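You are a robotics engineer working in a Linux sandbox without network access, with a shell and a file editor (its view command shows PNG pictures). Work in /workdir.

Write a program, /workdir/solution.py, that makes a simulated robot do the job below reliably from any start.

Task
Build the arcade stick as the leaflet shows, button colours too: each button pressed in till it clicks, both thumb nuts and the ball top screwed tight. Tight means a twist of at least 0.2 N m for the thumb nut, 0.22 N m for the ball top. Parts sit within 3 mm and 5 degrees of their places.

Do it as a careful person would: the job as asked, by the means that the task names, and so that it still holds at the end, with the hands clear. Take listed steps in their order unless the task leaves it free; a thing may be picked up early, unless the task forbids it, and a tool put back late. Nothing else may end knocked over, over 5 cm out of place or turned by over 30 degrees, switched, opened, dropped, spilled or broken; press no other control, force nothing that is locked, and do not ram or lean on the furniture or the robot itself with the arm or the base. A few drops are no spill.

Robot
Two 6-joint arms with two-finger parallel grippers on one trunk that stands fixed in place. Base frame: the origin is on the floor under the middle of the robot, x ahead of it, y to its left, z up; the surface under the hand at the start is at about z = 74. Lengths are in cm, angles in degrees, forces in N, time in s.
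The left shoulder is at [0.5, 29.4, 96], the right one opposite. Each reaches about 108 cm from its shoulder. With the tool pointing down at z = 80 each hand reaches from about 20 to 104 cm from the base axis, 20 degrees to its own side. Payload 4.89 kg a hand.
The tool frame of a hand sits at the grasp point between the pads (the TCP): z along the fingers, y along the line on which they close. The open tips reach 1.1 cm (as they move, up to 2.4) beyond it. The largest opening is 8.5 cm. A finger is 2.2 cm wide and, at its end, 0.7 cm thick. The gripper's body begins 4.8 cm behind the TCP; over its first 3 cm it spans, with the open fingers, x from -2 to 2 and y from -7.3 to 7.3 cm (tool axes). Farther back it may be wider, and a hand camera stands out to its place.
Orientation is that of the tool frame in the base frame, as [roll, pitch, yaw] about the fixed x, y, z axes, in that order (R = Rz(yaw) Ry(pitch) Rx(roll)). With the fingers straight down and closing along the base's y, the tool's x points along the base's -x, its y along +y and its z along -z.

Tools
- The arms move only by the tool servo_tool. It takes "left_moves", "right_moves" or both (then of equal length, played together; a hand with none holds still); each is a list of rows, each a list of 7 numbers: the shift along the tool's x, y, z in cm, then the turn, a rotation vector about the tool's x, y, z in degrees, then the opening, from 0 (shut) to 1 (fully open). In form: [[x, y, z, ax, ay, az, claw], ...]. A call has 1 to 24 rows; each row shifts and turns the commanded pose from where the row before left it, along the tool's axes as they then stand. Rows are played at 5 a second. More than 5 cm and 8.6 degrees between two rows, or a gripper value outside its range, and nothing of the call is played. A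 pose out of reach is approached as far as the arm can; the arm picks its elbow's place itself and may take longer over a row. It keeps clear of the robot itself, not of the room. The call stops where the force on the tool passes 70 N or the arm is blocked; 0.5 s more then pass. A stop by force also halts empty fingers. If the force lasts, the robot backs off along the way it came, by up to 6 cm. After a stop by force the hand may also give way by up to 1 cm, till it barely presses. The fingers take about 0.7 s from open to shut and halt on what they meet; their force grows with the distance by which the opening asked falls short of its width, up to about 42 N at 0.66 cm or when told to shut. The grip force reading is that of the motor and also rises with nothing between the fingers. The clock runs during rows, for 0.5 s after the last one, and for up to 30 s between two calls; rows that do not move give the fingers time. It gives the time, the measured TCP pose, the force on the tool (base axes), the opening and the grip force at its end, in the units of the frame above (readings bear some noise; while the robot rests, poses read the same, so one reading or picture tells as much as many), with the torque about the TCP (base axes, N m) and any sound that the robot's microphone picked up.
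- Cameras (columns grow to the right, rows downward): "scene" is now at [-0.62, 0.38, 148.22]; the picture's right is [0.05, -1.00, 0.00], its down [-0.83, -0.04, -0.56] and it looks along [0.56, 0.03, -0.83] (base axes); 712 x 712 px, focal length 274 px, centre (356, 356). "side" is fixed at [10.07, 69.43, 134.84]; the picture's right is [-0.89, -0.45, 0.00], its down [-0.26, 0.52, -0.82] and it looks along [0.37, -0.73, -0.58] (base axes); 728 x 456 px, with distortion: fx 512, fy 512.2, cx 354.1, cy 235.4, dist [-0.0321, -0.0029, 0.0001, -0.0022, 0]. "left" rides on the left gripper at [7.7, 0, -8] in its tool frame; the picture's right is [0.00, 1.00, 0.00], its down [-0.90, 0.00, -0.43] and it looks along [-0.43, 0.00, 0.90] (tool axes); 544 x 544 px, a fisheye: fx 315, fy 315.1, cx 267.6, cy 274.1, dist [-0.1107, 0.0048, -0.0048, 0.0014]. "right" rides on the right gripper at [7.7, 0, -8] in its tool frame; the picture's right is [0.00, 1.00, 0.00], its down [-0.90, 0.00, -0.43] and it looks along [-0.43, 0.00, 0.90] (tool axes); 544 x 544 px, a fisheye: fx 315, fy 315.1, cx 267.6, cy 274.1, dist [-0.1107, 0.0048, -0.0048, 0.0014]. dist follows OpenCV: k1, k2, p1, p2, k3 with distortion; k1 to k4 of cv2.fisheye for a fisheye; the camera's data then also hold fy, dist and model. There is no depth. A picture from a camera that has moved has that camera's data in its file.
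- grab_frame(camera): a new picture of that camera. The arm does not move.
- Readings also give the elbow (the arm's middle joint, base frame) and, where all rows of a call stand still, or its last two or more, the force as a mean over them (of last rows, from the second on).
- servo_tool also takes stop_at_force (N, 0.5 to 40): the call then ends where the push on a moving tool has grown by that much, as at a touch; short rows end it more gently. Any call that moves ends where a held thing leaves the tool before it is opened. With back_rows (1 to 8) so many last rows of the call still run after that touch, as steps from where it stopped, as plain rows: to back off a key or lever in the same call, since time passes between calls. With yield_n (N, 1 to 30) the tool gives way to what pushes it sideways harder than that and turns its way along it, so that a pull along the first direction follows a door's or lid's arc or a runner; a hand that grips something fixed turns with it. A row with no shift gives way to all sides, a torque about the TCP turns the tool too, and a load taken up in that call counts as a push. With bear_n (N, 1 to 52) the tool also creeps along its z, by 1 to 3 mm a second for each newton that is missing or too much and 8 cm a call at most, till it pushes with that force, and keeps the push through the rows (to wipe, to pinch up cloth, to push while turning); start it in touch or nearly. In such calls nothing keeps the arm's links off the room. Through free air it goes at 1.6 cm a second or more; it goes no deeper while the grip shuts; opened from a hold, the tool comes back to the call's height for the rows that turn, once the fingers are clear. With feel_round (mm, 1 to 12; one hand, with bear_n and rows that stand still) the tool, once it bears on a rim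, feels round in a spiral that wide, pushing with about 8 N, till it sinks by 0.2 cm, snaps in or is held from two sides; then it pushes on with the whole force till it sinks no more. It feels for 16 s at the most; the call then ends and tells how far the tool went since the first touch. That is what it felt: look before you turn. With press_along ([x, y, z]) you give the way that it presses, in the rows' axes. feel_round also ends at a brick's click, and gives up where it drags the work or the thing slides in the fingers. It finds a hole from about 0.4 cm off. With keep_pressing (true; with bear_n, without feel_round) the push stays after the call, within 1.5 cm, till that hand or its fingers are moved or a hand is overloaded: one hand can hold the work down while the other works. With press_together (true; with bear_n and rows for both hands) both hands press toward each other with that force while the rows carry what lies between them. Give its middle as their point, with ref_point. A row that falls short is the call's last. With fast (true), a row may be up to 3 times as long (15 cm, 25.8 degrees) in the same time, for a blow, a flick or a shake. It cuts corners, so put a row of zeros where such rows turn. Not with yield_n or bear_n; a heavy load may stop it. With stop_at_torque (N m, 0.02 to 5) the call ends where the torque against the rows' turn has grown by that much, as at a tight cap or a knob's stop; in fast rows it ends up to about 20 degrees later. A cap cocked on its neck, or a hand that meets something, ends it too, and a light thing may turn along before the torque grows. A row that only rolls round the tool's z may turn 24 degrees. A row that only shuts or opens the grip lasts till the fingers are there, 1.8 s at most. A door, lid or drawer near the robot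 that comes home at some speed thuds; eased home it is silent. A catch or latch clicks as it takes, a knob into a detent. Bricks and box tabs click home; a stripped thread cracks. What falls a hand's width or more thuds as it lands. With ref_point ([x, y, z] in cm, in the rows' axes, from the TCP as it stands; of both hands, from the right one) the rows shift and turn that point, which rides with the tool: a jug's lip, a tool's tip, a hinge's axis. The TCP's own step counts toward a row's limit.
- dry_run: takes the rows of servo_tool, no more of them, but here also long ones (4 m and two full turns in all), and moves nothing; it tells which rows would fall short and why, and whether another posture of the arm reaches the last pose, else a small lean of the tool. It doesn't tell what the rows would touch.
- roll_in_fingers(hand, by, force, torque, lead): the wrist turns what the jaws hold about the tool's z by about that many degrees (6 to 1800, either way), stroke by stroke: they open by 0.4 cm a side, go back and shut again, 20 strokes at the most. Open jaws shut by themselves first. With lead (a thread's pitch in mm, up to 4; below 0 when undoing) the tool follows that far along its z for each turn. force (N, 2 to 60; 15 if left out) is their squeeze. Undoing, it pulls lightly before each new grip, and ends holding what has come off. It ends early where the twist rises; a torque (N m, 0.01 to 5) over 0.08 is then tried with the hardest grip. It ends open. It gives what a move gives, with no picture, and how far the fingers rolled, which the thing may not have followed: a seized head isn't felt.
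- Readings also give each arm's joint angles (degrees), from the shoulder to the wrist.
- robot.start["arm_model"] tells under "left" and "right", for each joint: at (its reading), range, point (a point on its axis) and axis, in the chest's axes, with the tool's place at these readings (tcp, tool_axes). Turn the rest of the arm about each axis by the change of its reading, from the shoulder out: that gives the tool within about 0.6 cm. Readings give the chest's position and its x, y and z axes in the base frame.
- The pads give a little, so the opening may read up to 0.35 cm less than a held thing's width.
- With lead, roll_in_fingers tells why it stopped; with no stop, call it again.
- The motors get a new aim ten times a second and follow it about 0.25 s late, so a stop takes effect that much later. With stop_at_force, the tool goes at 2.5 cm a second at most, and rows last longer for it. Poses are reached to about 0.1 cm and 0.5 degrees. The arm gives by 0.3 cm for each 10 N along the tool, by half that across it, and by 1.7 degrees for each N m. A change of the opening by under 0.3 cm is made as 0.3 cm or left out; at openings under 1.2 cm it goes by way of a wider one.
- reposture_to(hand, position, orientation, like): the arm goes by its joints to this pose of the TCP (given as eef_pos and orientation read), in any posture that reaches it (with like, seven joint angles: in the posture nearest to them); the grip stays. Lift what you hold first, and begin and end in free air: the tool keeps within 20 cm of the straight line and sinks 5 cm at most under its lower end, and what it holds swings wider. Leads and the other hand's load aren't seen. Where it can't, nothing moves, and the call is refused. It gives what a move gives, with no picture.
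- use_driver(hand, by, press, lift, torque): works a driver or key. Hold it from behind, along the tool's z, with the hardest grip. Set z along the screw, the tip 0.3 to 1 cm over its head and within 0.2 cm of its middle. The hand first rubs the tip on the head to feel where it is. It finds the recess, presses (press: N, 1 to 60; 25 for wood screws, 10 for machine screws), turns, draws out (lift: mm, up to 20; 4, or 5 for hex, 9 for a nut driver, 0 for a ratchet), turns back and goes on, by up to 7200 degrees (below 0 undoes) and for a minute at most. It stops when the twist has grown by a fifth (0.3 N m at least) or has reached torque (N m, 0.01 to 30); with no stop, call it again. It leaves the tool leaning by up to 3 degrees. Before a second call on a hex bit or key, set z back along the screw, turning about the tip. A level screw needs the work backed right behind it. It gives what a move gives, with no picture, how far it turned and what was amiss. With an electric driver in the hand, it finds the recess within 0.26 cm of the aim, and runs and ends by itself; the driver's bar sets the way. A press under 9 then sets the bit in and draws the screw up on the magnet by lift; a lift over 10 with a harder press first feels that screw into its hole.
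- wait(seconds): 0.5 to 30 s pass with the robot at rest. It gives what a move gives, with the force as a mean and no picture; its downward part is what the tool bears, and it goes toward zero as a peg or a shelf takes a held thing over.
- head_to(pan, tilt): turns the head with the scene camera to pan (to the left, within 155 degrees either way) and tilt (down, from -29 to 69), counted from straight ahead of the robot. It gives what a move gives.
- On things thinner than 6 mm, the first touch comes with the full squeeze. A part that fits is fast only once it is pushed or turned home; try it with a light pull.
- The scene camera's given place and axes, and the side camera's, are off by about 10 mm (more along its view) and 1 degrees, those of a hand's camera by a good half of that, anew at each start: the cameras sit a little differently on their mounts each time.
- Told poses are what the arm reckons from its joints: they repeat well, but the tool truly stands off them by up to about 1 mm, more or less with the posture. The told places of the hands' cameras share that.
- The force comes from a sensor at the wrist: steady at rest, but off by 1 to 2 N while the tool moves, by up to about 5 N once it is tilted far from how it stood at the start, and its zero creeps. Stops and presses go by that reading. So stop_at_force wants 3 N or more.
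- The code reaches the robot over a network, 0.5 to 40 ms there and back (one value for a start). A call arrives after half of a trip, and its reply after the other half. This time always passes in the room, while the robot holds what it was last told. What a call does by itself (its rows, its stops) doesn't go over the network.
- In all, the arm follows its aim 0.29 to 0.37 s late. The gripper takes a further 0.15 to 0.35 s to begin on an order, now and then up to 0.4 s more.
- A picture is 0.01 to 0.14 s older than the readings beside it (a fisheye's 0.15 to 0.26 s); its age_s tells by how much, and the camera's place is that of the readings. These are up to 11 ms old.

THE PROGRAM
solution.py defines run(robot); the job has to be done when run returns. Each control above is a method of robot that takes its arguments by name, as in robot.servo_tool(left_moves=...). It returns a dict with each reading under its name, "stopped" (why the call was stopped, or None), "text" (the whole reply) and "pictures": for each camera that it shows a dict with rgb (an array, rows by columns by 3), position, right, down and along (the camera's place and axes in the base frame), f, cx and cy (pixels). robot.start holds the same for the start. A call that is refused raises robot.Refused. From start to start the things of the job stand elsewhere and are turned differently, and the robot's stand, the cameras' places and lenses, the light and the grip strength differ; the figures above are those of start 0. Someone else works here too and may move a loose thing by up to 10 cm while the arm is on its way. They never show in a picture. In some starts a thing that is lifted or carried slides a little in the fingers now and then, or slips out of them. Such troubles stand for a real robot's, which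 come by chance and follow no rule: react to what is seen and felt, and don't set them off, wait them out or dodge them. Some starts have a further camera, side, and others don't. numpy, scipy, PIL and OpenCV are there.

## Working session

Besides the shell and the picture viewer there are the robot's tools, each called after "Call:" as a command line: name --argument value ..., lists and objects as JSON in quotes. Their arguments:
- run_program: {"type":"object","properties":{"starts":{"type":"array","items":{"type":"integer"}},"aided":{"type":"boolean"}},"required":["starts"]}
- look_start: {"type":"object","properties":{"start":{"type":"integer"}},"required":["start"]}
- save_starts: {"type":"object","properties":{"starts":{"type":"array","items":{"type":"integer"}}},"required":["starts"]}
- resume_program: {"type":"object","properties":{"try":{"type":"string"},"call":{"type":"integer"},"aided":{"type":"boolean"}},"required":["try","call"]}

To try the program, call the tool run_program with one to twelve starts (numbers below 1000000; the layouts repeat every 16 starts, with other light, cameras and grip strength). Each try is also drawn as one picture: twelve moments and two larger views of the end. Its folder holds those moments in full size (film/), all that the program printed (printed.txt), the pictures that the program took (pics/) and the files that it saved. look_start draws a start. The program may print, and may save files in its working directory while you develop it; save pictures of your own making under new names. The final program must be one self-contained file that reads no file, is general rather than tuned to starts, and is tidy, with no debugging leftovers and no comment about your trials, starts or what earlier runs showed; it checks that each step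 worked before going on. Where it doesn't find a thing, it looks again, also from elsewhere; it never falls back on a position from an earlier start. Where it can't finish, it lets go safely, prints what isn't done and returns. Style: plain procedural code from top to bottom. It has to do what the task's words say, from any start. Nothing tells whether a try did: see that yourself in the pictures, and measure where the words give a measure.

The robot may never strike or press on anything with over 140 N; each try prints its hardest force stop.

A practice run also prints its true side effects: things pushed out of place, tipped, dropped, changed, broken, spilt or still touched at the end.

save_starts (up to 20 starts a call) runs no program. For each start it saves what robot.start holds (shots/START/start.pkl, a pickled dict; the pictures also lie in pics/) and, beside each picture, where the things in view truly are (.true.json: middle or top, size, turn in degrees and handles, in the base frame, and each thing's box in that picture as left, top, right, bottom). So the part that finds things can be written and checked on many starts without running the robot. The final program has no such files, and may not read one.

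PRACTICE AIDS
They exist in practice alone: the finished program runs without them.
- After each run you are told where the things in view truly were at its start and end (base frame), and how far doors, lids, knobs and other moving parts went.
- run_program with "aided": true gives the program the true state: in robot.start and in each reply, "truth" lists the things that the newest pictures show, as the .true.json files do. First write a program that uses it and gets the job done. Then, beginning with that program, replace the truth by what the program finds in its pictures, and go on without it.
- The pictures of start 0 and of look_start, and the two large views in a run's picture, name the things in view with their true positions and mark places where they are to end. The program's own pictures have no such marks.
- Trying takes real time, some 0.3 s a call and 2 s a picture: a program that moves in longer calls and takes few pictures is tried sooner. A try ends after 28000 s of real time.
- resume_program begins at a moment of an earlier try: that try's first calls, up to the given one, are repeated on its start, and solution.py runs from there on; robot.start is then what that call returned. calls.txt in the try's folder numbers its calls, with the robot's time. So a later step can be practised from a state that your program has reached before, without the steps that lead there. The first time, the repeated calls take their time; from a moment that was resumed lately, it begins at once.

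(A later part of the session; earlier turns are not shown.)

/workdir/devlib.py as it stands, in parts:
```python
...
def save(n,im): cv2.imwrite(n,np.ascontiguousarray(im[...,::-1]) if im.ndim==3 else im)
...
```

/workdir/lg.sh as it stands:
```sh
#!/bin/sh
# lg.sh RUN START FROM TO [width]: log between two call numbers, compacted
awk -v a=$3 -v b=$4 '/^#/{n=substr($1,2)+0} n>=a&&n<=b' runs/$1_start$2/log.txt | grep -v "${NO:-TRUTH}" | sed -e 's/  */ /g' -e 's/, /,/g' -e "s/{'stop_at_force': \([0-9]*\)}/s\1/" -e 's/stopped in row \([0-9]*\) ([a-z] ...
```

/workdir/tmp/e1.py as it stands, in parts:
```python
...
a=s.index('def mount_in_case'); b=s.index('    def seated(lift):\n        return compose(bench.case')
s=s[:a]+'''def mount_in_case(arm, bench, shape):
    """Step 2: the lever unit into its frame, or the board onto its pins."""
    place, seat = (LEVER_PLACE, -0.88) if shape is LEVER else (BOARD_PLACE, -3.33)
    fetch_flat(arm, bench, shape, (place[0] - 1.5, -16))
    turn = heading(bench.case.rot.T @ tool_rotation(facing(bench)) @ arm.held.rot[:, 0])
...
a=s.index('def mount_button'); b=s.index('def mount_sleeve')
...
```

Call:
run_program --starts '[120,121,122,123,124,125,126,127,128,129,130,131]' --aided true

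```text
start 120: the program ran to its end; ended at 1622 s after 727 calls; force stops 0; side effects: none; picture: runs/026_start120/film.png
truly, at the start (base frame, cm): encoder board middle [30.3, 7.1, 75.2], turned 96.0 degrees; lever unit middle [25.6, 22.2, 78.6], turned -33.0 degrees; top panel middle [41.5, 35.5, 76.6], turned 0.0 degrees; shaft sleeve middle [58.2, -0.1, 74.6], turned -100.0 degrees; dust washer middle [34.2, -21.5, 75.7], turned -90.0 degrees; thumb nut middle [40.5, -5.6, 75.3], turned -41.0 degrees; thumb nut middle [29.0, -0.3, 75.3], turned -161.0 degrees; ball top middle [24.7, -12.3, 76.3], turned 135.0 degrees; blue arcade button middle [46.6, -15.0, 76.0], turned -90.0 degrees; blue arcade button middle [23.7, -21.8, 76.0], turned 103.0 degrees; red arcade button middle [40.8, -11.3, 76.0], turned 101.0 degrees; red arcade button middle [40.8, -16.4, 76.0], turned -176.0 degrees; yellow arcade button middle [55.4, -21.6, 76.0], turned 145.0 degrees; yellow arcade button middle [22.5, 7.2, 75.8], turned 95.0 degrees; green arcade button middle [46.6, -21.5, 76.0], turned -90.0 degrees; green arcade button middle [57.5, -15.4, 75.8], turned 165.0 degrees
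truly, at the end (base frame, cm): encoder board middle [46.0, 6.0, 76.4], turned -90.0 degrees; lever unit middle [45.5, 17.5, 79.3], turned 1.0 degrees; top panel middle [46.0, 10.0, 79.5], turned -91.0 degrees; shaft sleeve middle [45.5, 17.5, 80.8], turned 11.0 degrees; dust washer middle [45.5, 17.5, 79.8], turned -103.0 degrees; thumb nut middle [39.7, 20.9, 80.4], turned -176.0 degrees; thumb nut middle [52.2, -0.8, 80.4], turned 142.0 degrees; ball top middle [45.5, 17.5, 84.0], turned -119.0 degrees; blue arcade button middle [46.0, 11.8, 79.1], turned -112.0 degrees; blue arcade button middle [42.1, 11.8, 79.1], turned -80.0 degrees; red arcade button middle [43.5, 8.0, 79.1], turned 80.0 degrees; red arcade button middle [47.4, 8.0, 79.1], turned 116.0 degrees; yellow arcade button middle [43.4, 4.2, 79.1], turned 134.0 degrees; yellow arcade button middle [47.3, 4.2, 79.1], turned 134.0 degrees; green arcade button middle [42.6, 0.4, 79.1], turned -101.0 degrees; green arcade button middle [46.5, 0.4, 79.1], turned -155.0 degrees
[#70] encoder board: the fingers did not shut on the encoder board
[#727] The arcade stick is built.
[#727] cpu 104 s, real 2394 s

start 121: the program ran to its end; ended at 1490 s after 645 calls; force stops 0; side effects: none; picture: runs/026_start121/film.png
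truly, at the start (base frame, cm): encoder board middle [37.0, -0.4, 75.2], turned 160.0 degrees; lever unit middle [32.7, 16.9, 78.6], turned -89.0 degrees; top panel middle [46.5, 30.5, 76.6], turned 0.0 degrees; shaft sleeve middle [33.0, -13.5, 76.2], turned -90.0 degrees; dust washer middle [39.2, -26.5, 75.7], turned -90.0 degrees; thumb nut middle [40.0, -15.2, 75.3], turned -106.0 degrees; thumb nut middle [37.4, -6.8, 75.3], turned -134.0 degrees; ball top middle [28.9, -17.9, 76.3], turned -25.0 degrees; blue arcade button middle [51.6, -20.0, 76.0], turned -90.0 degrees; blue arcade button middle [34.4, -32.9, 76.0], turned -67.0 degrees; red arcade button middle [57.8, -13.5, 76.0], turned -90.0 degrees; red arcade button middle [39.0, -20.6, 76.0], turned -27.0 degrees; yellow arcade button middle [53.3, -34.7, 76.0], turned -90.0 degrees; yellow arcade button middle [45.4, -13.5, 76.0], turned -90.0 degrees; green arcade button middle [51.6, -26.5, 76.0], turned -90.0 degrees; green arcade button middle [59.4, -19.9, 76.0], turned -3.0 degrees
truly, at the end (base frame, cm): encoder board middle [50.9, 0.9, 76.4], turned -90.0 degrees; lever unit middle [50.5, 12.5, 79.3], turned -89.0 degrees; top panel middle [50.9, 5.0, 79.5], turned -90.0 degrees; shaft sleeve middle [50.4, 12.5, 80.8], turned -121.0 degrees; dust washer middle [50.4, 12.4, 79.8], turned -89.0 degrees; thumb nut middle [44.6, 15.8, 80.4], turned -171.0 degrees; thumb nut middle [57.3, -5.8, 80.4], turned 173.0 degrees; ball top middle [50.5, 12.5, 84.0], turned 73.0 degrees; blue arcade button middle [50.9, 6.8, 79.1], turned -99.0 degrees; blue arcade button middle [47.0, 6.8, 79.1], turned -99.0 degrees; red arcade button middle [52.3, 3.0, 79.1], turned -47.0 degrees; red arcade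 button middle [48.4, 3.0, 79.1], turned -65.0 degrees; yellow arcade button middle [48.4, -0.8, 79.1], turned -132.0 degrees; yellow arcade button middle [52.3, -0.8, 79.1], turned -137.0 degrees; green arcade button middle [51.5, -4.6, 79.1], turned -90.0 degrees; green arcade button middle [47.6, -4.6, 79.1], turned -10.0 degrees
[#645] The arcade stick is built.
[#645] cpu 82 s, real 2138 s

start 122: the program ran to its end; ended at 1732 s after 939 calls; force stops 0; side effects: none; picture: runs/026_start122/film.png
truly, at the start (base frame, cm): encoder board middle [30.0, 8.5, 75.2], turned -90.0 degrees; lever unit middle [26.1, 17.5, 78.6], turned -31.0 degrees; top panel middle [41.5, 35.5, 76.6], turned 0.0 degrees; shaft sleeve middle [25.8, 8.2, 76.2], turned -32.0 degrees; dust washer middle [34.2, -21.5, 75.7], turned -90.0 degrees; thumb nut middle [22.6, -4.8, 74.9], turned -149.0 degrees; thumb nut middle [27.8, -4.2, 75.3], turned -123.0 degrees; ball top middle [28.0, -15.0, 76.6], turned -90.0 degrees; blue arcade button middle [46.6, -15.0, 76.0], turned -90.0 degrees; blue arcade button middle [46.9, -29.6, 76.0], turned 13.0 degrees; red arcade button middle [51.7, -9.2, 76.0], turned -47.0 degrees; red arcade button middle [40.4, -15.0, 76.0], turned -90.0 degrees; yellow arcade button middle [62.1, -20.1, 75.4], turned -180.0 degrees; yellow arcade button middle [40.4, -8.5, 76.0], turned -90.0 degrees; green arcade button middle [46.6, -21.5, 76.0], turned -90.0 degrees; green arcade button middle [52.8, -15.0, 76.0], turned -90.0 degrees
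truly, at the end (base frame, cm): encoder board middle [45.9, 6.0, 76.4], turned -90.0 degrees; lever unit middle [45.5, 17.5, 79.3], turned 1.0 degrees; top panel middle [45.9, 9.9, 79.5], turned -91.0 degrees; shaft sleeve middle [45.4, 17.5, 80.8], turned -72.0 degrees; dust washer middle [45.4, 17.5, 79.8], turned -104.0 degrees; thumb nut middle [52.2, -0.9, 80.4], turned 24.0 degrees; thumb nut middle [39.7, 20.8, 80.4], turned 169.0 degrees; ball top middle [45.5, 17.5, 84.0], turned -12.0 degrees; blue arcade button middle [45.9, 11.7, 79.1], turned -112.0 degrees; blue arcade button middle [42.0, 11.8, 79.1], turned -28.0 degrees; red arcade button middle [47.3, 7.9, 79.1], turned -100.0 degrees; red arcade button middle [43.4, 8.0, 79.1], turned -111.0 degrees; yellow arcade button middle [43.4, 4.2, 79.1], turned 171.0 degrees; yellow arcade button middle [47.3, 4.1, 79.1], turned -134.0 degrees; green arcade button middle [42.5, 0.4, 79.1], turned -100.0 degrees; green arcade button middle [46.4, 0.3, 79.1], turned -112.0 degrees
[#209] thumb nut: the thumb nut slipped out of the fingers
[#291] white button: the hand did not get to its place
[#293] While clearing the hand: the hand did not get to its place
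[#295] While clearing the hand: the hand did not get to its place
[#299] While clearing the hand: the hand did not get to its place
[#302] While clearing the hand: the hand did not get to its place
[#505] white button: the part is out of reach
[#939] The arcade stick is built.
[#939] cpu 137 s, real 2543 s

start 123: the program ran to its end; ended at 1477 s after 631 calls; force stops 0; side effects: none; picture: runs/026_start123/film.png
truly, at the start (base frame, cm): encoder board middle [40.0, 8.5, 75.2], turned -90.0 degrees; lever unit middle [38.8, 20.2, 78.6], turned 20.0 degrees; top panel middle [51.5, 35.5, 76.6], turned 0.0 degrees; shaft sleeve middle [33.8, -14.1, 76.2], turned 132.0 degrees; dust washer middle [44.2, -21.5, 75.7], turned -90.0 degrees; thumb nut middle [37.6, -12.7, 75.3], turned 174.0 degrees; thumb nut middle [34.2, 10.1, 75.3], turned 127.0 degrees; ball top middle [43.5, -14.0, 76.3], turned 80.0 degrees; blue arcade button middle [56.6, -15.0, 76.0], turned -90.0 degrees; blue arcade button middle [37.6, -28.2, 76.0], turned 172.0 degrees; red arcade button middle [64.3, -6.8, 76.0], turned 131.0 degrees; red arcade button middle [49.3, -14.1, 76.0], turned 138.0 degrees; yellow arcade button middle [67.6, -23.3, 75.7], turned -154.0 degrees; yellow arcade button middle [43.6, -1.9, 76.0], turned -112.0 degrees; green arcade button middle [56.6, -21.5, 76.0], turned -90.0 degrees; green arcade button middle [62.8, -15.0, 76.0], turned -90.0 degrees
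truly, at the end (base frame, cm): encoder board middle [56.0, 6.0, 76.4], turned -90.0 degrees; lever unit middle [55.5, 17.5, 79.3], turned 1.0 degrees; top panel middle [56.0, 10.0, 79.5], turned -90.0 degrees; shaft sleeve middle [55.5, 17.5, 80.8], turned 104.0 degrees; dust washer middle [55.6, 17.5, 79.8], turned -102.0 degrees; thumb nut middle [49.7, 20.8, 80.4], turned 77.0 degrees; thumb nut middle [62.3, -0.8, 80.4], turned 29.0 degrees; ball top middle [55.5, 17.5, 84.0], turned 173.0 degrees; blue arcade button middle [56.0, 11.8, 79.1], turned -102.0 degrees; blue arcade button middle [52.1, 11.8, 79.1], turned 140.0 degrees; red arcade button middle [53.5, 8.0, 79.1], turned 161.0 degrees; red arcade button middle [57.4, 8.0, 79.1], turned 121.0 degrees; yellow arcade button middle [53.4, 4.2, 79.1], turned -149.0 degrees; yellow arcade button middle [57.3, 4.2, 79.1], turned -141.0 degrees; green arcade button middle [56.5, 0.4, 79.1], turned -99.0 degrees; green arcade button middle [52.6, 0.4, 79.1], turned -99.0 degrees
[#631] The arcade stick is built.
[#631] cpu 80 s, real 2135 s

start 124: the program ran to its end; ended at 1589 s after 664 calls; force stops 0; side effects: none; picture: runs/026_start124/film.png
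truly, at the start (base frame, cm): encoder board middle [40.0, 8.5, 75.2], turned -90.0 degrees; lever unit middle [37.0, 18.3, 78.6], turned -69.0 degrees; top panel middle [51.5, 35.5, 76.6], turned 0.0 degrees; shaft sleeve middle [32.8, 9.4, 75.6], turned 115.0 degrees; dust washer middle [44.2, -21.5, 75.7], turned -90.0 degrees; thumb nut middle [33.0, -7.5, 75.0], turned 164.0 degrees; thumb nut middle [38.8, 1.5, 75.3], turned 175.0 degrees; ball top middle [34.8, -13.1, 76.3], turned -109.0 degrees; blue arcade button middle [56.6, -15.0, 76.0], turned -90.0 degrees; blue arcade button middle [31.2, -20.0, 75.6], turned -96.0 degrees; red arcade button middle [64.3, -6.0, 76.0], turned 156.0 degrees; red arcade button middle [50.4, -15.0, 76.0], turned -90.0 degrees; yellow arcade button middle [72.3, -21.1, 75.4], turned -122.0 degrees; yellow arcade button middle [49.8, -6.6, 76.0], turned -99.0 degrees; green arcade button middle [56.6, -21.5, 76.0], turned -90.0 degrees; green arcade button middle [65.7, -13.0, 76.0], turned 60.0 degrees
truly, at the end (base frame, cm): encoder board middle [56.0, 6.0, 76.4], turned -90.0 degrees; lever unit middle [55.5, 17.5, 79.3], turned -89.0 degrees; top panel middle [56.0, 10.0, 79.5], turned -90.0 degrees; shaft sleeve middle [55.4, 17.5, 80.8], turned 69.0 degrees; dust washer middle [55.4, 17.5, 79.8], turned -102.0 degrees; thumb nut middle [62.3, -0.8, 80.4], turned -179.0 degrees; thumb nut middle [49.7, 20.8, 80.4], turned 128.0 degrees; ball top middle [55.5, 17.5, 84.0], turned -2.0 degrees; blue arcade button middle [52.1, 11.8, 79.1], turned -98.0 degrees; blue arcade button middle [56.0, 11.8, 79.1], turned -41.0 degrees; red arcade button middle [57.4, 8.0, 79.1], turned 79.0 degrees; red arcade button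 middle [53.5, 8.0, 79.1], turned -111.0 degrees; yellow arcade button middle [53.4, 4.2, 79.1], turned -135.0 degrees; yellow arcade button middle [57.3, 4.2, 79.1], turned -171.0 degrees; green arcade button middle [56.5, 0.4, 79.1], turned -99.0 degrees; green arcade button middle [52.6, 0.4, 79.1], turned 50.0 degrees
[#88] top panel: the top panel slipped out of the fingers
[#664] The arcade stick is built.
[#664] cpu 89 s, real 2206 s

start 125: the program ran to its end; ended at 2164 s after 1301 calls; force stops 0; side effects: none; picture: runs/026_start125/film.png
truly, at the start (base frame, cm): encoder board middle [30.0, 8.5, 75.2], turned -90.0 degrees; lever unit middle [32.9, 17.5, 78.6], turned -173.0 degrees; top panel middle [41.5, 35.5, 76.6], turned 0.0 degrees; shaft sleeve middle [42.5, -4.4, 76.2], turned -175.0 degrees; dust washer middle [34.2, -21.5, 75.7], turned -90.0 degrees; thumb nut middle [35.0, 1.1, 75.3], turned -110.0 degrees; thumb nut middle [39.3, -9.6, 75.3], turned -80.0 degrees; ball top middle [23.7, 6.9, 76.3], turned -14.0 degrees; blue arcade button middle [49.5, -15.4, 76.0], turned -60.0 degrees; blue arcade button middle [26.1, -24.8, 76.0], turned -131.0 degrees; red arcade button middle [52.8, -8.5, 76.0], turned -90.0 degrees; red arcade button middle [25.0, -8.1, 76.0], turned -8.0 degrees; yellow arcade button middle [52.4, -29.4, 76.0], turned 147.0 degrees; yellow arcade button middle [34.4, -5.1, 76.0], turned 176.0 degrees; green arcade button middle [46.6, -21.5, 76.0], turned -90.0 degrees; green arcade button middle [57.7, -16.6, 75.7], turned 1.0 degrees
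truly, at the end (base frame, cm): encoder board middle [46.0, 6.1, 76.4], turned -90.0 degrees; lever unit middle [45.5, 17.5, 79.3], turned 180.0 degrees; top panel middle [46.0, 10.0, 79.5], turned -90.0 degrees; shaft sleeve middle [45.6, 17.6, 80.8], turned 78.0 degrees; dust washer middle [45.6, 17.6, 79.8], turned -101.0 degrees; thumb nut middle [52.3, -0.8, 80.4], turned -146.0 degrees; thumb nut middle [39.7, 20.8, 80.4], turned -153.0 degrees; ball top middle [45.5, 17.5, 84.0], turned 38.0 degrees; blue arcade button middle [46.0, 11.8, 79.1], turned -83.0 degrees; blue arcade button middle [42.1, 11.8, 79.1], turned 53.0 degrees; red arcade button middle [43.5, 8.0, 79.1], turned -137.0 degrees; red arcade button middle [47.4, 8.0, 79.1], turned -45.0 degrees; yellow arcade button middle [43.5, 4.2, 79.1], turned 99.0 degrees; yellow arcade button middle [47.4, 4.2, 79.1], turned 134.0 degrees; green arcade button middle [42.7, 0.4, 79.1], turned -99.0 degrees; green arcade button middle [46.6, 0.4, 79.1], turned 3.0 degrees
[#706] ball top: the ball top did not get tight
[#841] ball top: no red ball top was found
[#956] ball top: no red ball top was found
[#1071] ball top: no red ball top was found
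[#1186] ball top: no red ball top was found
[#1301] ball top: no red ball top was found
[#1301] Not done: ball top, clear the way
[#1301] cpu 247 s, real 3434 s

start 126: the program ran to its end; ended at 1520 s after 655 calls; force stops 0; side effects: none; picture: runs/026_start126/film.png
truly, at the start (base frame, cm): encoder board middle [35.0, 8.5, 75.2], turned -90.0 degrees; lever unit middle [35.0, 19.5, 78.6], turned -90.0 degrees; top panel middle [46.5, 35.5, 76.6], turned 0.0 degrees; shaft sleeve middle [30.2, -14.8, 76.2], turned 129.0 degrees; dust washer middle [39.2, -21.5, 75.7], turned -90.0 degrees; thumb nut middle [39.5, 8.7, 75.3], turned -7.0 degrees; thumb nut middle [28.0, 7.8, 75.1], turned 56.0 degrees; ball top middle [29.5, -1.5, 76.3], turned 68.0 degrees; blue arcade button middle [51.6, -15.0, 76.0], turned -90.0 degrees; blue arcade button middle [30.2, -24.5, 76.0], turned 125.0 degrees; red arcade button middle [57.6, -6.0, 76.0], turned 2.0 degrees; red arcade button middle [57.5, -14.1, 76.0], turned 12.0 degrees; yellow arcade button middle [56.2, -29.3, 76.0], turned -26.0 degrees; yellow arcade button middle [39.4, -2.7, 76.0], turned -34.0 degrees; green arcade button middle [51.6, -21.5, 76.0], turned -90.0 degrees; green arcade button middle [38.2, -8.7, 76.0], turned 85.0 degrees
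truly, at the end (base frame, cm): encoder board middle [51.0, 6.0, 76.4], turned -90.0 degrees; lever unit middle [50.5, 17.5, 79.3], turned -89.0 degrees; top panel middle [51.0, 10.0, 79.5], turned -90.0 degrees; shaft sleeve middle [50.5, 17.5, 80.8], turned 143.0 degrees; dust washer middle [50.5, 17.6, 79.8], turned -103.0 degrees; thumb nut middle [44.7, 20.8, 80.4], turned -46.0 degrees; thumb nut middle [57.3, -0.8, 80.4], turned 51.0 degrees; ball top middle [50.5, 17.5, 84.0], turned 136.0 degrees; blue arcade button middle [47.1, 11.8, 79.1], turned -112.0 degrees; blue arcade button middle [51.0, 11.8, 79.1], turned 102.0 degrees; red arcade button middle [48.5, 8.0, 79.1], turned -77.0 degrees; red arcade button middle [52.4, 8.0, 79.1], turned -9.0 degrees; yellow arcade button middle [48.5, 4.2, 79.1], turned -80.0 degrees; yellow arcade button middle [52.4, 4.2, 79.1], turned -63.0 degrees; green arcade button middle [51.5, 0.4, 79.1], turned -101.0 degrees; green arcade button middle [47.6, 0.4, 79.1], turned 55.0 degrees
[#45] lever unit: the case is not where it was
[#655] The arcade stick is built.
[#655] cpu 85 s, real 2158 s

start 127: the program ran to its end; ended at 1570 s after 672 calls; force stops 0; side effects: none; picture: runs/026_start127/film.png
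truly, at the start (base frame, cm): encoder board middle [35.5, 5.7, 75.2], turned 109.0 degrees; lever unit middle [35.0, 20.8, 78.6], turned -35.0 degrees; top panel middle [51.5, 35.5, 76.6], turned 0.0 degrees; shaft sleeve middle [45.8, -11.0, 76.2], turned 8.0 degrees; dust washer middle [44.2, -21.5, 75.7], turned -90.0 degrees; thumb nut middle [39.3, -16.8, 75.3], turned 131.0 degrees; thumb nut middle [45.4, 6.8, 75.3], turned -178.0 degrees; ball top middle [44.8, -6.7, 76.3], turned -101.0 degrees; blue arcade button middle [56.6, -15.0, 76.0], turned -90.0 degrees; blue arcade button middle [37.0, -24.7, 76.0], turned 152.0 degrees; red arcade button middle [64.8, -6.7, 76.0], turned 38.0 degrees; red arcade button middle [50.4, -15.0, 76.0], turned -90.0 degrees; yellow arcade button middle [64.1, -28.7, 76.0], turned -98.0 degrees; yellow arcade button middle [50.4, -8.5, 76.0], turned -90.0 degrees; green arcade button middle [56.6, -21.5, 76.0], turned -90.0 degrees; green arcade button middle [62.8, -15.0, 76.0], turned -90.0 degrees
truly, at the end (base frame, cm): encoder board middle [56.0, 6.0, 76.4], turned -90.0 degrees; lever unit middle [55.4, 17.6, 79.3], turned 1.0 degrees; top panel middle [55.9, 10.0, 79.5], turned -90.0 degrees; shaft sleeve middle [55.4, 17.6, 80.8], turned 39.0 degrees; dust washer middle [55.4, 17.6, 79.8], turned -102.0 degrees; thumb nut middle [62.3, -0.7, 80.4], turned 145.0 degrees; thumb nut middle [49.6, 20.8, 80.4], turned 149.0 degrees; ball top middle [55.4, 17.6, 84.0], turned -23.0 degrees; blue arcade button middle [52.0, 11.8, 79.1], turned -103.0 degrees; blue arcade button middle [55.9, 11.8, 79.1], turned 119.0 degrees; red arcade button middle [57.3, 8.0, 79.1], turned 64.0 degrees; red arcade button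 middle [53.4, 8.0, 79.1], turned -111.0 degrees; yellow arcade button middle [53.4, 4.2, 79.1], turned -149.0 degrees; yellow arcade button middle [57.3, 4.2, 79.1], turned -135.0 degrees; green arcade button middle [52.6, 0.4, 79.1], turned -98.0 degrees; green arcade button middle [56.5, 0.4, 79.1], turned -99.0 degrees
[#380] green button: the fingers did not shut on the button
[#672] The arcade stick is built.
[#672] cpu 92 s, real 2272 s

start 128: the program ran to its end; ended at 296 s after 220 calls; force stops 0; side effects: none; picture: runs/026_start128/film.png
truly, at the start (base frame, cm): encoder board middle [40.0, 3.5, 75.2], turned -90.0 degrees; lever unit middle [34.6, 13.3, 78.6], turned -5.0 degrees; top panel middle [51.5, 30.5, 76.6], turned 0.0 degrees; shaft sleeve middle [44.1, -3.2, 76.2], turned 37.0 degrees; dust washer middle [44.2, -26.5, 75.7], turned -90.0 degrees; thumb nut middle [43.8, -20.5, 75.3], turned -55.0 degrees; thumb nut middle [36.4, -7.7, 75.3], turned -123.0 degrees; ball top middle [35.3, -17.8, 76.3], turned -64.0 degrees; blue arcade button middle [56.6, -20.0, 76.0], turned -90.0 degrees; blue arcade button middle [47.3, -31.7, 76.0], turned 79.0 degrees; red arcade button middle [62.8, -13.5, 76.0], turned -90.0 degrees; red arcade button middle [50.4, -20.0, 76.0], turned -90.0 degrees; yellow arcade button middle [72.2, -23.4, 75.4], turned -12.0 degrees; yellow arcade button middle [48.1, -12.9, 76.0], turned -173.0 degrees; green arcade button middle [56.6, -26.5, 76.0], turned -90.0 degrees; green arcade button middle [62.8, -20.0, 76.0], turned -90.0 degrees
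truly, at the end (base frame, cm): encoder board middle [56.1, 1.1, 76.4], turned -90.0 degrees; lever unit middle [55.5, 12.5, 79.3], turned 0.0 degrees; top panel middle [51.5, 30.5, 76.6], turned 0.0 degrees; shaft sleeve middle [44.1, -3.2, 76.2], turned 37.0 degrees; dust washer middle [44.2, -26.5, 75.7], turned -90.0 degrees; thumb nut middle [43.8, -20.5, 75.3], turned -55.0 degrees; thumb nut middle [36.4, -7.7, 75.3], turned -123.0 degrees; ball top middle [35.3, -17.8, 76.3], turned -64.0 degrees; blue arcade button middle [56.6, -20.0, 76.0], turned -90.0 degrees; blue arcade button middle [47.3, -31.7, 76.0], turned 79.0 degrees; red arcade button middle [62.8, -13.5, 76.0], turned -90.0 degrees; red arcade button middle [50.4, -20.0, 76.0], turned -90.0 degrees; yellow arcade button middle [72.2, -23.4, 75.4], turned -12.0 degrees; yellow arcade button middle [48.1, -12.9, 76.0], turned -173.0 degrees; green arcade button middle [56.6, -26.5, 76.0], turned -90.0 degrees; green arcade button middle [62.8, -20.0, 76.0], turned -90.0 degrees
[#81] encoder board: the encoder board is not seated
[#109] encoder board: the encoder board is not seated
[#137] encoder board: the encoder board is not seated
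[#165] encoder board: the encoder board is not seated
[#192] encoder board: the encoder board is not seated
[#220] encoder board: the encoder board is not seated
[#220] Not done: encoder board, top panel, clear the way, find the small parts, thumb nut, thumb nut, white button, black button, white button, blue button, red button, yellow button, green button, blue button, red button, yellow button, green button, check the buttons, shaft sleeve, dust washer, ball top, clear the way
[#220] cpu 23 s, real 418 s

start 129: the program ran to its end; ended at 1497 s after 650 calls; force stops 0; side effects: none; picture: runs/026_start129/film.png
truly, at the start (base frame, cm): encoder board middle [35.0, -1.5, 75.2], turned -90.0 degrees; lever unit middle [37.8, 8.1, 78.6], turned -157.0 degrees; top panel middle [46.5, 25.5, 76.6], turned 0.0 degrees; shaft sleeve middle [39.4, -2.4, 76.2], turned 143.0 degrees; dust washer middle [39.2, -31.5, 75.7], turned -90.0 degrees; thumb nut middle [40.5, -5.9, 75.3], turned 93.0 degrees; thumb nut middle [29.0, -17.1, 75.3], turned 99.0 degrees; ball top middle [38.0, -14.5, 76.3], turned 12.0 degrees; blue arcade button middle [51.6, -25.0, 76.0], turned -90.0 degrees; blue arcade button middle [33.3, -30.0, 76.0], turned -145.0 degrees; red arcade button middle [60.6, -16.9, 76.0], turned -117.0 degrees; red arcade button middle [52.5, -18.6, 76.0], turned -100.0 degrees; yellow arcade button middle [59.1, -38.5, 76.0], turned 44.0 degrees; yellow arcade button middle [43.8, -20.6, 76.0], turned -163.0 degrees; green arcade button middle [51.6, -31.5, 76.0], turned -90.0 degrees; green arcade button middle [57.8, -25.0, 76.0], turned -90.0 degrees
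truly, at the end (base frame, cm): encoder board middle [50.9, -3.9, 76.4], turned -90.0 degrees; lever unit middle [50.5, 7.5, 79.3], turned -89.0 degrees; top panel middle [51.0, 0.0, 79.5], turned -91.0 degrees; shaft sleeve middle [50.5, 7.6, 80.8], turned 123.0 degrees; dust washer middle [50.5, 7.6, 79.8], turned -91.0 degrees; thumb nut middle [44.7, 10.9, 80.4], turned 84.0 degrees; thumb nut middle [57.3, -10.8, 80.4], turned 51.0 degrees; ball top middle [50.5, 7.5, 84.0], turned 94.0 degrees; blue arcade button middle [47.1, 1.9, 79.1], turned -92.0 degrees; blue arcade button middle [51.0, 1.8, 79.1], turned -119.0 degrees; red arcade button middle [48.5, -1.9, 79.1], turned -107.0 degrees; red arcade button middle [52.4, -2.0, 79.1], turned -138.0 degrees; yellow arcade button middle [48.4, -5.7, 79.1], turned -10.0 degrees; yellow arcade button middle [52.3, -5.8, 79.1], turned -172.0 degrees; green arcade button middle [47.6, -9.5, 79.1], turned -90.0 degrees; green arcade button middle [51.5, -9.6, 79.1], turned -91.0 degrees
[#171] thumb nut: the thumb nut slipped out of the fingers
[#650] The arcade stick is built.
[#650] cpu 95 s, real 2205 s

start 130: the program ran to its end; ended at 267 s after 205 calls; force stops 0; side effects: none; picture: runs/026_start130/film.png
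truly, at the start (base frame, cm): encoder board middle [43.5, 9.0, 75.2], turned -110.0 degrees; lever unit middle [43.3, 21.3, 78.6], turned 75.0 degrees; top panel middle [51.5, 35.5, 76.6], turned 0.0 degrees; shaft sleeve middle [31.9, -12.0, 74.6], turned -86.0 degrees; dust washer middle [44.2, -21.5, 75.7], turned -90.0 degrees; thumb nut middle [32.9, -6.3, 75.0], turned 36.0 degrees; thumb nut middle [37.0, -1.0, 75.3], turned -90.0 degrees; ball top middle [34.4, -20.1, 76.3], turned -110.0 degrees; blue arcade button middle [45.4, -15.0, 76.0], turned 88.0 degrees; blue arcade button middle [41.9, -31.2, 75.7], turned 172.0 degrees; red arcade button middle [60.9, -11.7, 76.0], turned 163.0 degrees; red arcade button middle [34.7, 6.2, 76.0], turned -167.0 degrees; yellow arcade button middle [68.8, -28.0, 75.6], turned -125.0 degrees; yellow arcade button middle [48.6, -6.8, 76.0], turned -95.0 degrees; green arcade button middle [56.6, -18.8, 76.0], turned -15.0 degrees; green arcade button middle [54.0, -12.8, 76.0], turned -117.0 degrees
truly, at the end (base frame, cm): encoder board middle [56.0, 6.0, 76.4], turned -90.0 degrees; lever unit middle [55.5, 17.5, 79.3], turned 90.0 degrees; top panel middle [56.0, 10.0, 79.5], turned -90.0 degrees; shaft sleeve middle [31.9, -12.0, 74.6], turned -86.0 degrees; dust washer middle [44.2, -21.5, 75.7], turned -90.0 degrees; thumb nut middle [32.9, -6.3, 75.0], turned 35.0 degrees; thumb nut middle [37.0, -1.0, 75.3], turned -90.0 degrees; ball top middle [34.4, -20.1, 76.3], turned -110.0 degrees; blue arcade button middle [45.4, -15.0, 76.0], turned 88.0 degrees; blue arcade button middle [41.9, -31.2, 75.7], turned 172.0 degrees; red arcade button middle [60.9, -11.7, 76.0], turned 163.0 degrees; red arcade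 button middle [34.7, 6.2, 76.0], turned -167.0 degrees; yellow arcade button middle [68.8, -28.0, 75.6], turned -125.0 degrees; yellow arcade button middle [48.6, -6.8, 76.0], turned -95.0 degrees; green arcade button middle [56.6, -18.8, 76.0], turned -15.0 degrees; green arcade button middle [54.0, -12.8, 76.0], turned -117.0 degrees
[#130] find the small parts: the top panel is not where it was seen
[#145] find the small parts: the top panel is not where it was seen
[#160] find the small parts: the top panel is not where it was seen
[#175] find the small parts: the top panel is not where it was seen
[#190] find the small parts: the top panel is not where it was seen
[#205] find the small parts: the top panel is not where it was seen
[#205] Not done: find the small parts, thumb nut, thumb nut, white button, black button, white button, blue button, red button, yellow button, green button, blue button, red button, yellow button, green button, check the buttons, shaft sleeve, dust washer, ball top, clear the way
[#205] cpu 14 s, real 346 s

start 131: the program ran to its end; ended at 1476 s after 659 calls; force stops 0; side effects: none; picture: runs/026_start131/film.png
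truly, at the start (base frame, cm): encoder board middle [30.0, 3.5, 75.2], turned -90.0 degrees; lever unit middle [25.9, 14.8, 78.6], turned -172.0 degrees; top panel middle [41.5, 30.5, 76.6], turned 0.0 degrees; shaft sleeve middle [23.7, 1.8, 76.2], turned 135.0 degrees; dust washer middle [34.2, -26.5, 75.7], turned -90.0 degrees; thumb nut middle [29.7, -7.7, 75.3], turned -89.0 degrees; thumb nut middle [34.9, 1.9, 75.3], turned 10.0 degrees; ball top middle [24.6, -13.4, 76.3], turned -144.0 degrees; blue arcade button middle [40.1, -20.1, 76.0], turned -9.0 degrees; blue arcade button middle [28.3, -29.6, 76.0], turned 6.0 degrees; red arcade button middle [52.8, -13.5, 76.0], turned -90.0 degrees; red arcade button middle [24.5, -4.2, 76.0], turned -89.0 degrees; yellow arcade button middle [60.0, -26.7, 75.4], turned 12.0 degrees; yellow arcade button middle [40.4, -13.5, 76.0], turned -90.0 degrees; green arcade button middle [46.9, -23.0, 76.0], turned -130.0 degrees; green arcade button middle [52.8, -20.0, 76.0], turned -90.0 degrees
truly, at the end (base frame, cm): encoder board middle [46.0, 1.1, 76.4], turned -90.0 degrees; lever unit middle [45.5, 12.5, 79.3], turned -179.0 degrees; top panel middle [46.0, 5.0, 79.5], turned -90.0 degrees; shaft sleeve middle [45.5, 12.5, 80.8], turned 85.0 degrees; dust washer middle [45.5, 12.5, 79.8], turned -90.0 degrees; thumb nut middle [52.3, -5.8, 80.4], turned -151.0 degrees; thumb nut middle [39.7, 15.8, 80.4], turned -20.0 degrees; ball top middle [45.5, 12.5, 84.0], turned -65.0 degrees; blue arcade button middle [46.0, 6.8, 79.1], turned -20.0 degrees; blue arcade button middle [42.1, 6.8, 79.1], turned 45.0 degrees; red arcade button middle [43.5, 3.0, 79.1], turned -56.0 degrees; red arcade button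 middle [47.4, 3.0, 79.1], turned -136.0 degrees; yellow arcade button middle [43.5, -0.8, 79.1], turned 7.0 degrees; yellow arcade button middle [47.4, -0.8, 79.1], turned -134.0 degrees; green arcade button middle [42.6, -4.6, 79.1], turned -141.0 degrees; green arcade button middle [46.5, -4.6, 79.1], turned -100.0 degrees
[#659] The arcade stick is built.
[#659] cpu 81 s, real 2070 s
```

```bash
cd /workdir; ./lg.sh 026 130 112 131 200 | grep -v "move<"; echo ----128; ./lg.sh 026 128 60 82 200 | grep -v "move<"; echo ---126; ./lg.sh 026 126 30 60 200 | grep -v "move<"
```

```text
#112 pic 30 mount_panel
 = find_flat <see_held_flat top panel [55.85,9.95,79.69] rv[0.1,0.0,-89.6] sup 0.98 n295
#113 154 L set_gap<release<mount_panel [56.69,8.01,80.87] y-173 g 6.8 0.0 
#115 STEP take_over []
#122 pic 31 calibrate<take_over
 = find_flat <calibrate top panel None
#124 pic 32 calibrate<take_over
 = find_flat <calibrate top panel None
#126 pic 33 calibrate<take_over
 = find_flat <calibrate top panel None
#128 pic 34 calibrate<take_over
 = find_flat <calibrate top panel [56.54,10.47,81.16] rv[0.5,-0.4,-90.4] sup 0.97 n336
#130 pic 35 calibrate<take_over
 = find_flat <calibrate top panel [55.62,9.56,81.23] rv[0.1,-0.3,-90.8] sup 1.00 n350
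!!!! find the small parts: the top panel is not where it was seen
#130 STEP take_over []
----128
#61 pic 17 look_closely<fetch_flat<mount_in_case
#63 pic 18 look_closely<fetch_flat<mount_in_case
 = fit_flat <fetch_flat encoder board [40.14,3.52,74.79] rv[0.7,-0.1,-90.2] sup 0.91 n330 d[0.0,0.0,-0.06]
 = choose_grip <fetch_flat [40.13,1.92,77.1] rv[127.6,127.0,0.0] gap 5.0 room 1.02 cost 0.2
#66 80 L feel_down<grasp<fetch_flat s5 [40.11,1.94,77.2] y89 g 5.0 0.1 
#67 82 L set_gap<grasp<fetch_flat [40.11,1.94,77.19] y89 g 3.6 24.6 
#69 pic 19 mount_in_case
 = fit_flat <see_case case [56.19,5.29,79.28] rv[0.0,0.0,-90.2] sup 0.57 n45 d[0.09,0.22,-0.0]
 = fit_held <see_held_flat [56.22,1.11,78.2] rv[0.2,0.6,-90.4] sup 0.81 n123 d[0.13,0.01,-0.03]
#71 pic 20 mount_in_case
 = fit_flat <see_case case [56.18,5.37,79.29] rv[0.0,0.0,-90.2] sup 0.60 n47 d[-0.02,0.09,0.01]
 = fit_held <see_held_flat [56.1,1.27,77.99] rv[0.1,-0.0,-90.4] sup 0.78 n121 d[-0.07,-0.03,-0.01]
#73 90 L feel_down<insert<mount_in_case s3 [56.1,-0.19,79.12] y89 g 3.6 24.8 TOUCH5
#74 92 L press<insert<mount_in_case {'bear_n': 8,'press_along': [0.004204138890839228,-0.007468846382169035,0.9999632701004103]} [56.08,-0.22,79.05] [179.4,0.0,89.9] F [-2.8,0.8,8.9] Tz 0.04 g 3.6 24.
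#75 98 L press<insert<mount_in_case {'bear_n': 8,'press_along': [0.004204138890839228,-0.007468846382169035,0.9999632701004103],'feel_round': 2.5} [56.0,-0.51,78.34] [178.6,1.6,90.0] Tz 0.02 g 3.6 24.
 = insert <mount_in_case 75.89 goal 75.66 enough 76.21
#76 99 L press<mount_in_case {'bear_n': 10,'press_along': [0.004204138890839228,-0.007468846382169035,0.9999632701004103]} [56.02,-0.51,78.33] [178.6,1.5,90.1] F [-2.3,1.0,10.8] Tz 0.03 g 3.6 24.9 
#77 101 L set_gap<release<mount_in_case [56.02,-0.51,78.33] [178.6,1.6,90.1] Tz 0.02 g 4.6 0.1 
#81 pic 21 mount_in_case
 = fit_flat <see_case case [56.18,5.4,79.3] rv[0.0,-0.0,-90.2] sup 0.77 n111 d[0.0,0.03,0.01]
 = fit_flat <mount_in_case encoder board [56.18,1.04,75.92] rv[0.4,-0.0,-90.3] sup 0.87 n174 d[0.02,-0.36,-0.05]
!!!! encoder board: the encoder board is not seated
#81 STEP mount_in_case ['encoder board']
---126
#32 pic 9 find_in_view<fetch_flat<mount_in_case
 = find_flat <find_in_view lever unit [35.13,19.51,77.58] rv[0.2,-0.1,-0.0] sup 0.86 n93
#35 pic 10 look_closely<fetch_flat<mount_in_case
#37 pic 11 look_closely<fetch_flat<mount_in_case
 = fit_flat <fetch_flat lever unit [35.12,19.49,77.68] rv[0.7,2.1,0.3] sup 0.95 n206 d[-0.01,-0.02,0.1]
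 = choose_grip <fetch_flat [35.12,19.49,78.32] rv[0.4,-180.0,-0.0] gap 6.7 room 1.58 cost 0.0
#40 46 L feel_down<grasp<fetch_flat s5 [35.17,19.49,78.37] y-179 g 6.73 0.0 
#41 48 L set_gap<grasp<fetch_flat [35.17,19.49,78.39] y-179 g 5.27 38.9 
#43 pic 12 mount_in_case
 = fit_flat <see_case case [50.95,9.95,79.25] rv[0.1,0.0,-90.6] sup 0.64 n61 d[-0.07,-0.05,-0.02]
 = fit_held <see_held_flat [50.65,17.53,80.61] rv[0.4,0.6,0.2] sup 0.86 n82 d[0.1,0.04,-0.01]
#45 pic 13 mount_in_case
 = fit_flat <see_case case [50.92,9.94,79.23] rv[0.1,0.1,-90.9] sup 0.41 n39 d[-0.03,-0.01,-0.02]
 = find_flat <see_case case None
!!!! lever unit: the case is not where it was
#47 60 L feel_down<put_down<recover s3 [35.12,19.49,78.42] y179 g 5.27 39.0 TOUCH10
#48 61 L set_gap<release<put_down [35.13,19.48,78.42] y179 g 6.67 0.1 
#49 STEP mount_in_case ['lever unit']
#52 pic 14 look_closely<find_fallen<fetch_flat
#54 pic 15 look_closely<find_fallen<fetch_flat
 = find_fallen <fetch_flat lever unit [35.07,19.47,77.72] rv[2.4,1.3,90.0] sup 0.89 n192 1.5s
#57 pic 16 look_closely<fetch_flat<mount_in_case
#59 pic 17 look_closely<fetch_flat<mount_in_case
 = fit_flat <fetch_flat lever unit [35.07,19.49,77.76] rv[3.1,1.9,90.0] sup 0.88 n189 d[-0.0,0.01,0.04]
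 = choose_grip <fetch_flat [35.11,19.48,78.4] rv[0.1,-176.8,-1.2] gap 6.7 room 1.59 cost 0.0
```

```bash
cd /workdir; cat > tmp/stack.py <<'EOF'
import sys
from PIL import Image
ims=[Image.open(f) for f in sys.argv[1:]]
W=max(i.width for i in ims); H=sum(i.height for i in ims)
o=Image.new('RGB',(W,H)); y=0
for i in ims: o.paste(i,(0,y)); y+=i.height
o.save('tmp/a.png')
EOF
python3 devlib.py runs/026_start130 3 0.9 0,0,544,544 31 32 34 && cp tmp/a.png tmp/a1.png; python3 devlib.py runs/026_start128 3 0.9 0,0,544,544 19 20 21 && cp tmp/a.png tmp/a2.png;  python3 devlib.py runs/026_start126 3 0.9 0,0,544,544 12 13 && cp tmp/a.png tmp/a3.png; python3 tmp/stack.py tmp/a1.png tmp/a2.png tmp/a3.png; ./lg.sh 026 128 0 60 200 | grep "= "; ./lg.sh 026 130 0 30 200 | grep "= "
```

```text
 = find_flat <find_in_view top panel [51.16,30.6,77.79] rv[-0.6,-0.1,-0.0] sup 1.00 n432
 = find_flat <calibrate top panel [51.69,31.06,77.79] rv[-0.1,0.3,0.0] sup 0.99 n389
 = find_flat <calibrate top panel [51.17,30.75,77.81] rv[-0.5,-0.1,-0.1] sup 1.00 n386
 = find_flat <calibrate top panel [51.3,30.17,77.81] rv[-0.2,-0.6,-0.0] sup 1.00 n390
 = find_flat <calibrate top panel [51.49,30.7,77.93] rv[-0.1,-0.4,0.3] sup 1.00 n370
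 = find_flat <calibrate top panel [50.95,30.73,77.64] rv[-0.4,-0.0,-0.2] sup 1.00 n403
 = touch_height <calibrate 76.81 off -0.01
 = calibrate <get_bearings [51.65,30.54,76.81] rv[0.1,-0.1,-0.2] mount [-0.37,-0.0,1.1,-0.0,0.43,0.43]
 = find_flat <find_in_view case [56.1,5.03,79.33] rv[-0.0,0.0,-90.2] sup 1.00 n204
 = find_flat <find_in_view case [56.11,5.02,79.34] rv[0.0,-0.0,-90.2] sup 0.99 n251
 = find_fallen <fetch_flat lever unit None
 = find_flat <find_in_view lever unit [34.76,13.35,77.65] rv[-0.0,-0.2,84.8] sup 1.00 n108
 = find_flat <find_in_view lever unit [34.83,13.32,77.64] rv[2.2,-0.6,174.9] sup 0.94 n102
 = fit_flat <fetch_flat lever unit [34.8,13.29,77.7] rv[1.9,-0.8,174.9] sup 0.92 n198 d[-0.03,-0.03,0.07]
 = choose_grip <fetch_flat [34.8,13.29,78.35] rv[7.9,179.8,0.0] gap 6.7 room 2.37 cost 0.0
 = fit_flat <see_case case [56.1,5.03,79.31] rv[0.1,0.0,-90.3] sup 0.72 n76 d[-0.01,0.01,-0.01]
 = fit_held <see_held_flat [55.69,12.5,80.77] rv[1.2,0.4,179.4] sup 0.91 n86 d[0.04,0.05,0.07]
 = fit_flat <see_case case [56.11,5.05,79.3] rv[0.1,0.1,-90.3] sup 0.80 n82 d[0.01,0.02,-0.01]
 = fit_held <see_held_flat [55.69,12.53,80.42] rv[-0.5,0.3,179.4] sup 0.91 n86 d[0.02,0.01,-0.01]
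 = insert <mount_in_case 78.51 goal 78.12 enough 78.67
 = fit_flat <see_case case [56.1,5.07,79.29] rv[0.1,0.0,-90.2] sup 0.79 n151 d[-0.01,0.01,-0.01]
 = fit_flat <mount_in_case lever unit [55.73,12.55,78.39] rv[1.6,-0.4,179.7] sup 0.95 n103 d[0.1,-0.02,-0.02]
 = find_fallen <fetch_flat encoder board None
 = find_flat <find_in_view encoder board [40.13,3.51,74.85] rv[-0.0,-0.3,-90.5] sup 0.85 n153
 = find_flat <find_in_view top panel [51.78,35.79,76.75] rv[0.7,0.2,0.3] sup 1.00 n431
 = find_flat <calibrate top panel [51.68,35.06,76.61] rv[0.4,-0.7,0.2] sup 1.00 n396
 = find_flat <calibrate top panel [51.86,35.58,76.6] rv[0.8,0.1,0.2] sup 1.00 n395
 = find_flat <calibrate top panel [51.41,35.92,76.62] rv[0.1,0.8,0.2] sup 1.00 n390
 = find_flat <calibrate top panel [51.48,35.77,76.44] rv[0.6,0.7,-0.1] sup 1.00 n391
 = find_flat <calibrate top panel [51.88,35.59,76.73] rv[0.7,0.2,0.4] sup 1.00 n389
 = touch_height <calibrate 76.76 off -0.06
 = calibrate <get_bearings [51.39,35.43,76.77] rv[0.1,0.0,0.1] mount [0.14,-0.38,-0.35,-0.09,-0.72,-0.23]
 = find_flat <find_in_view case [55.86,9.92,79.28] rv[0.0,0.0,-90.0] sup 0.88 n182
 = find_flat <find_in_view case [55.83,9.93,79.27] rv[0.0,-0.0,-89.9] sup 0.90 n231
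 = find_fallen <fetch_flat lever unit None
```

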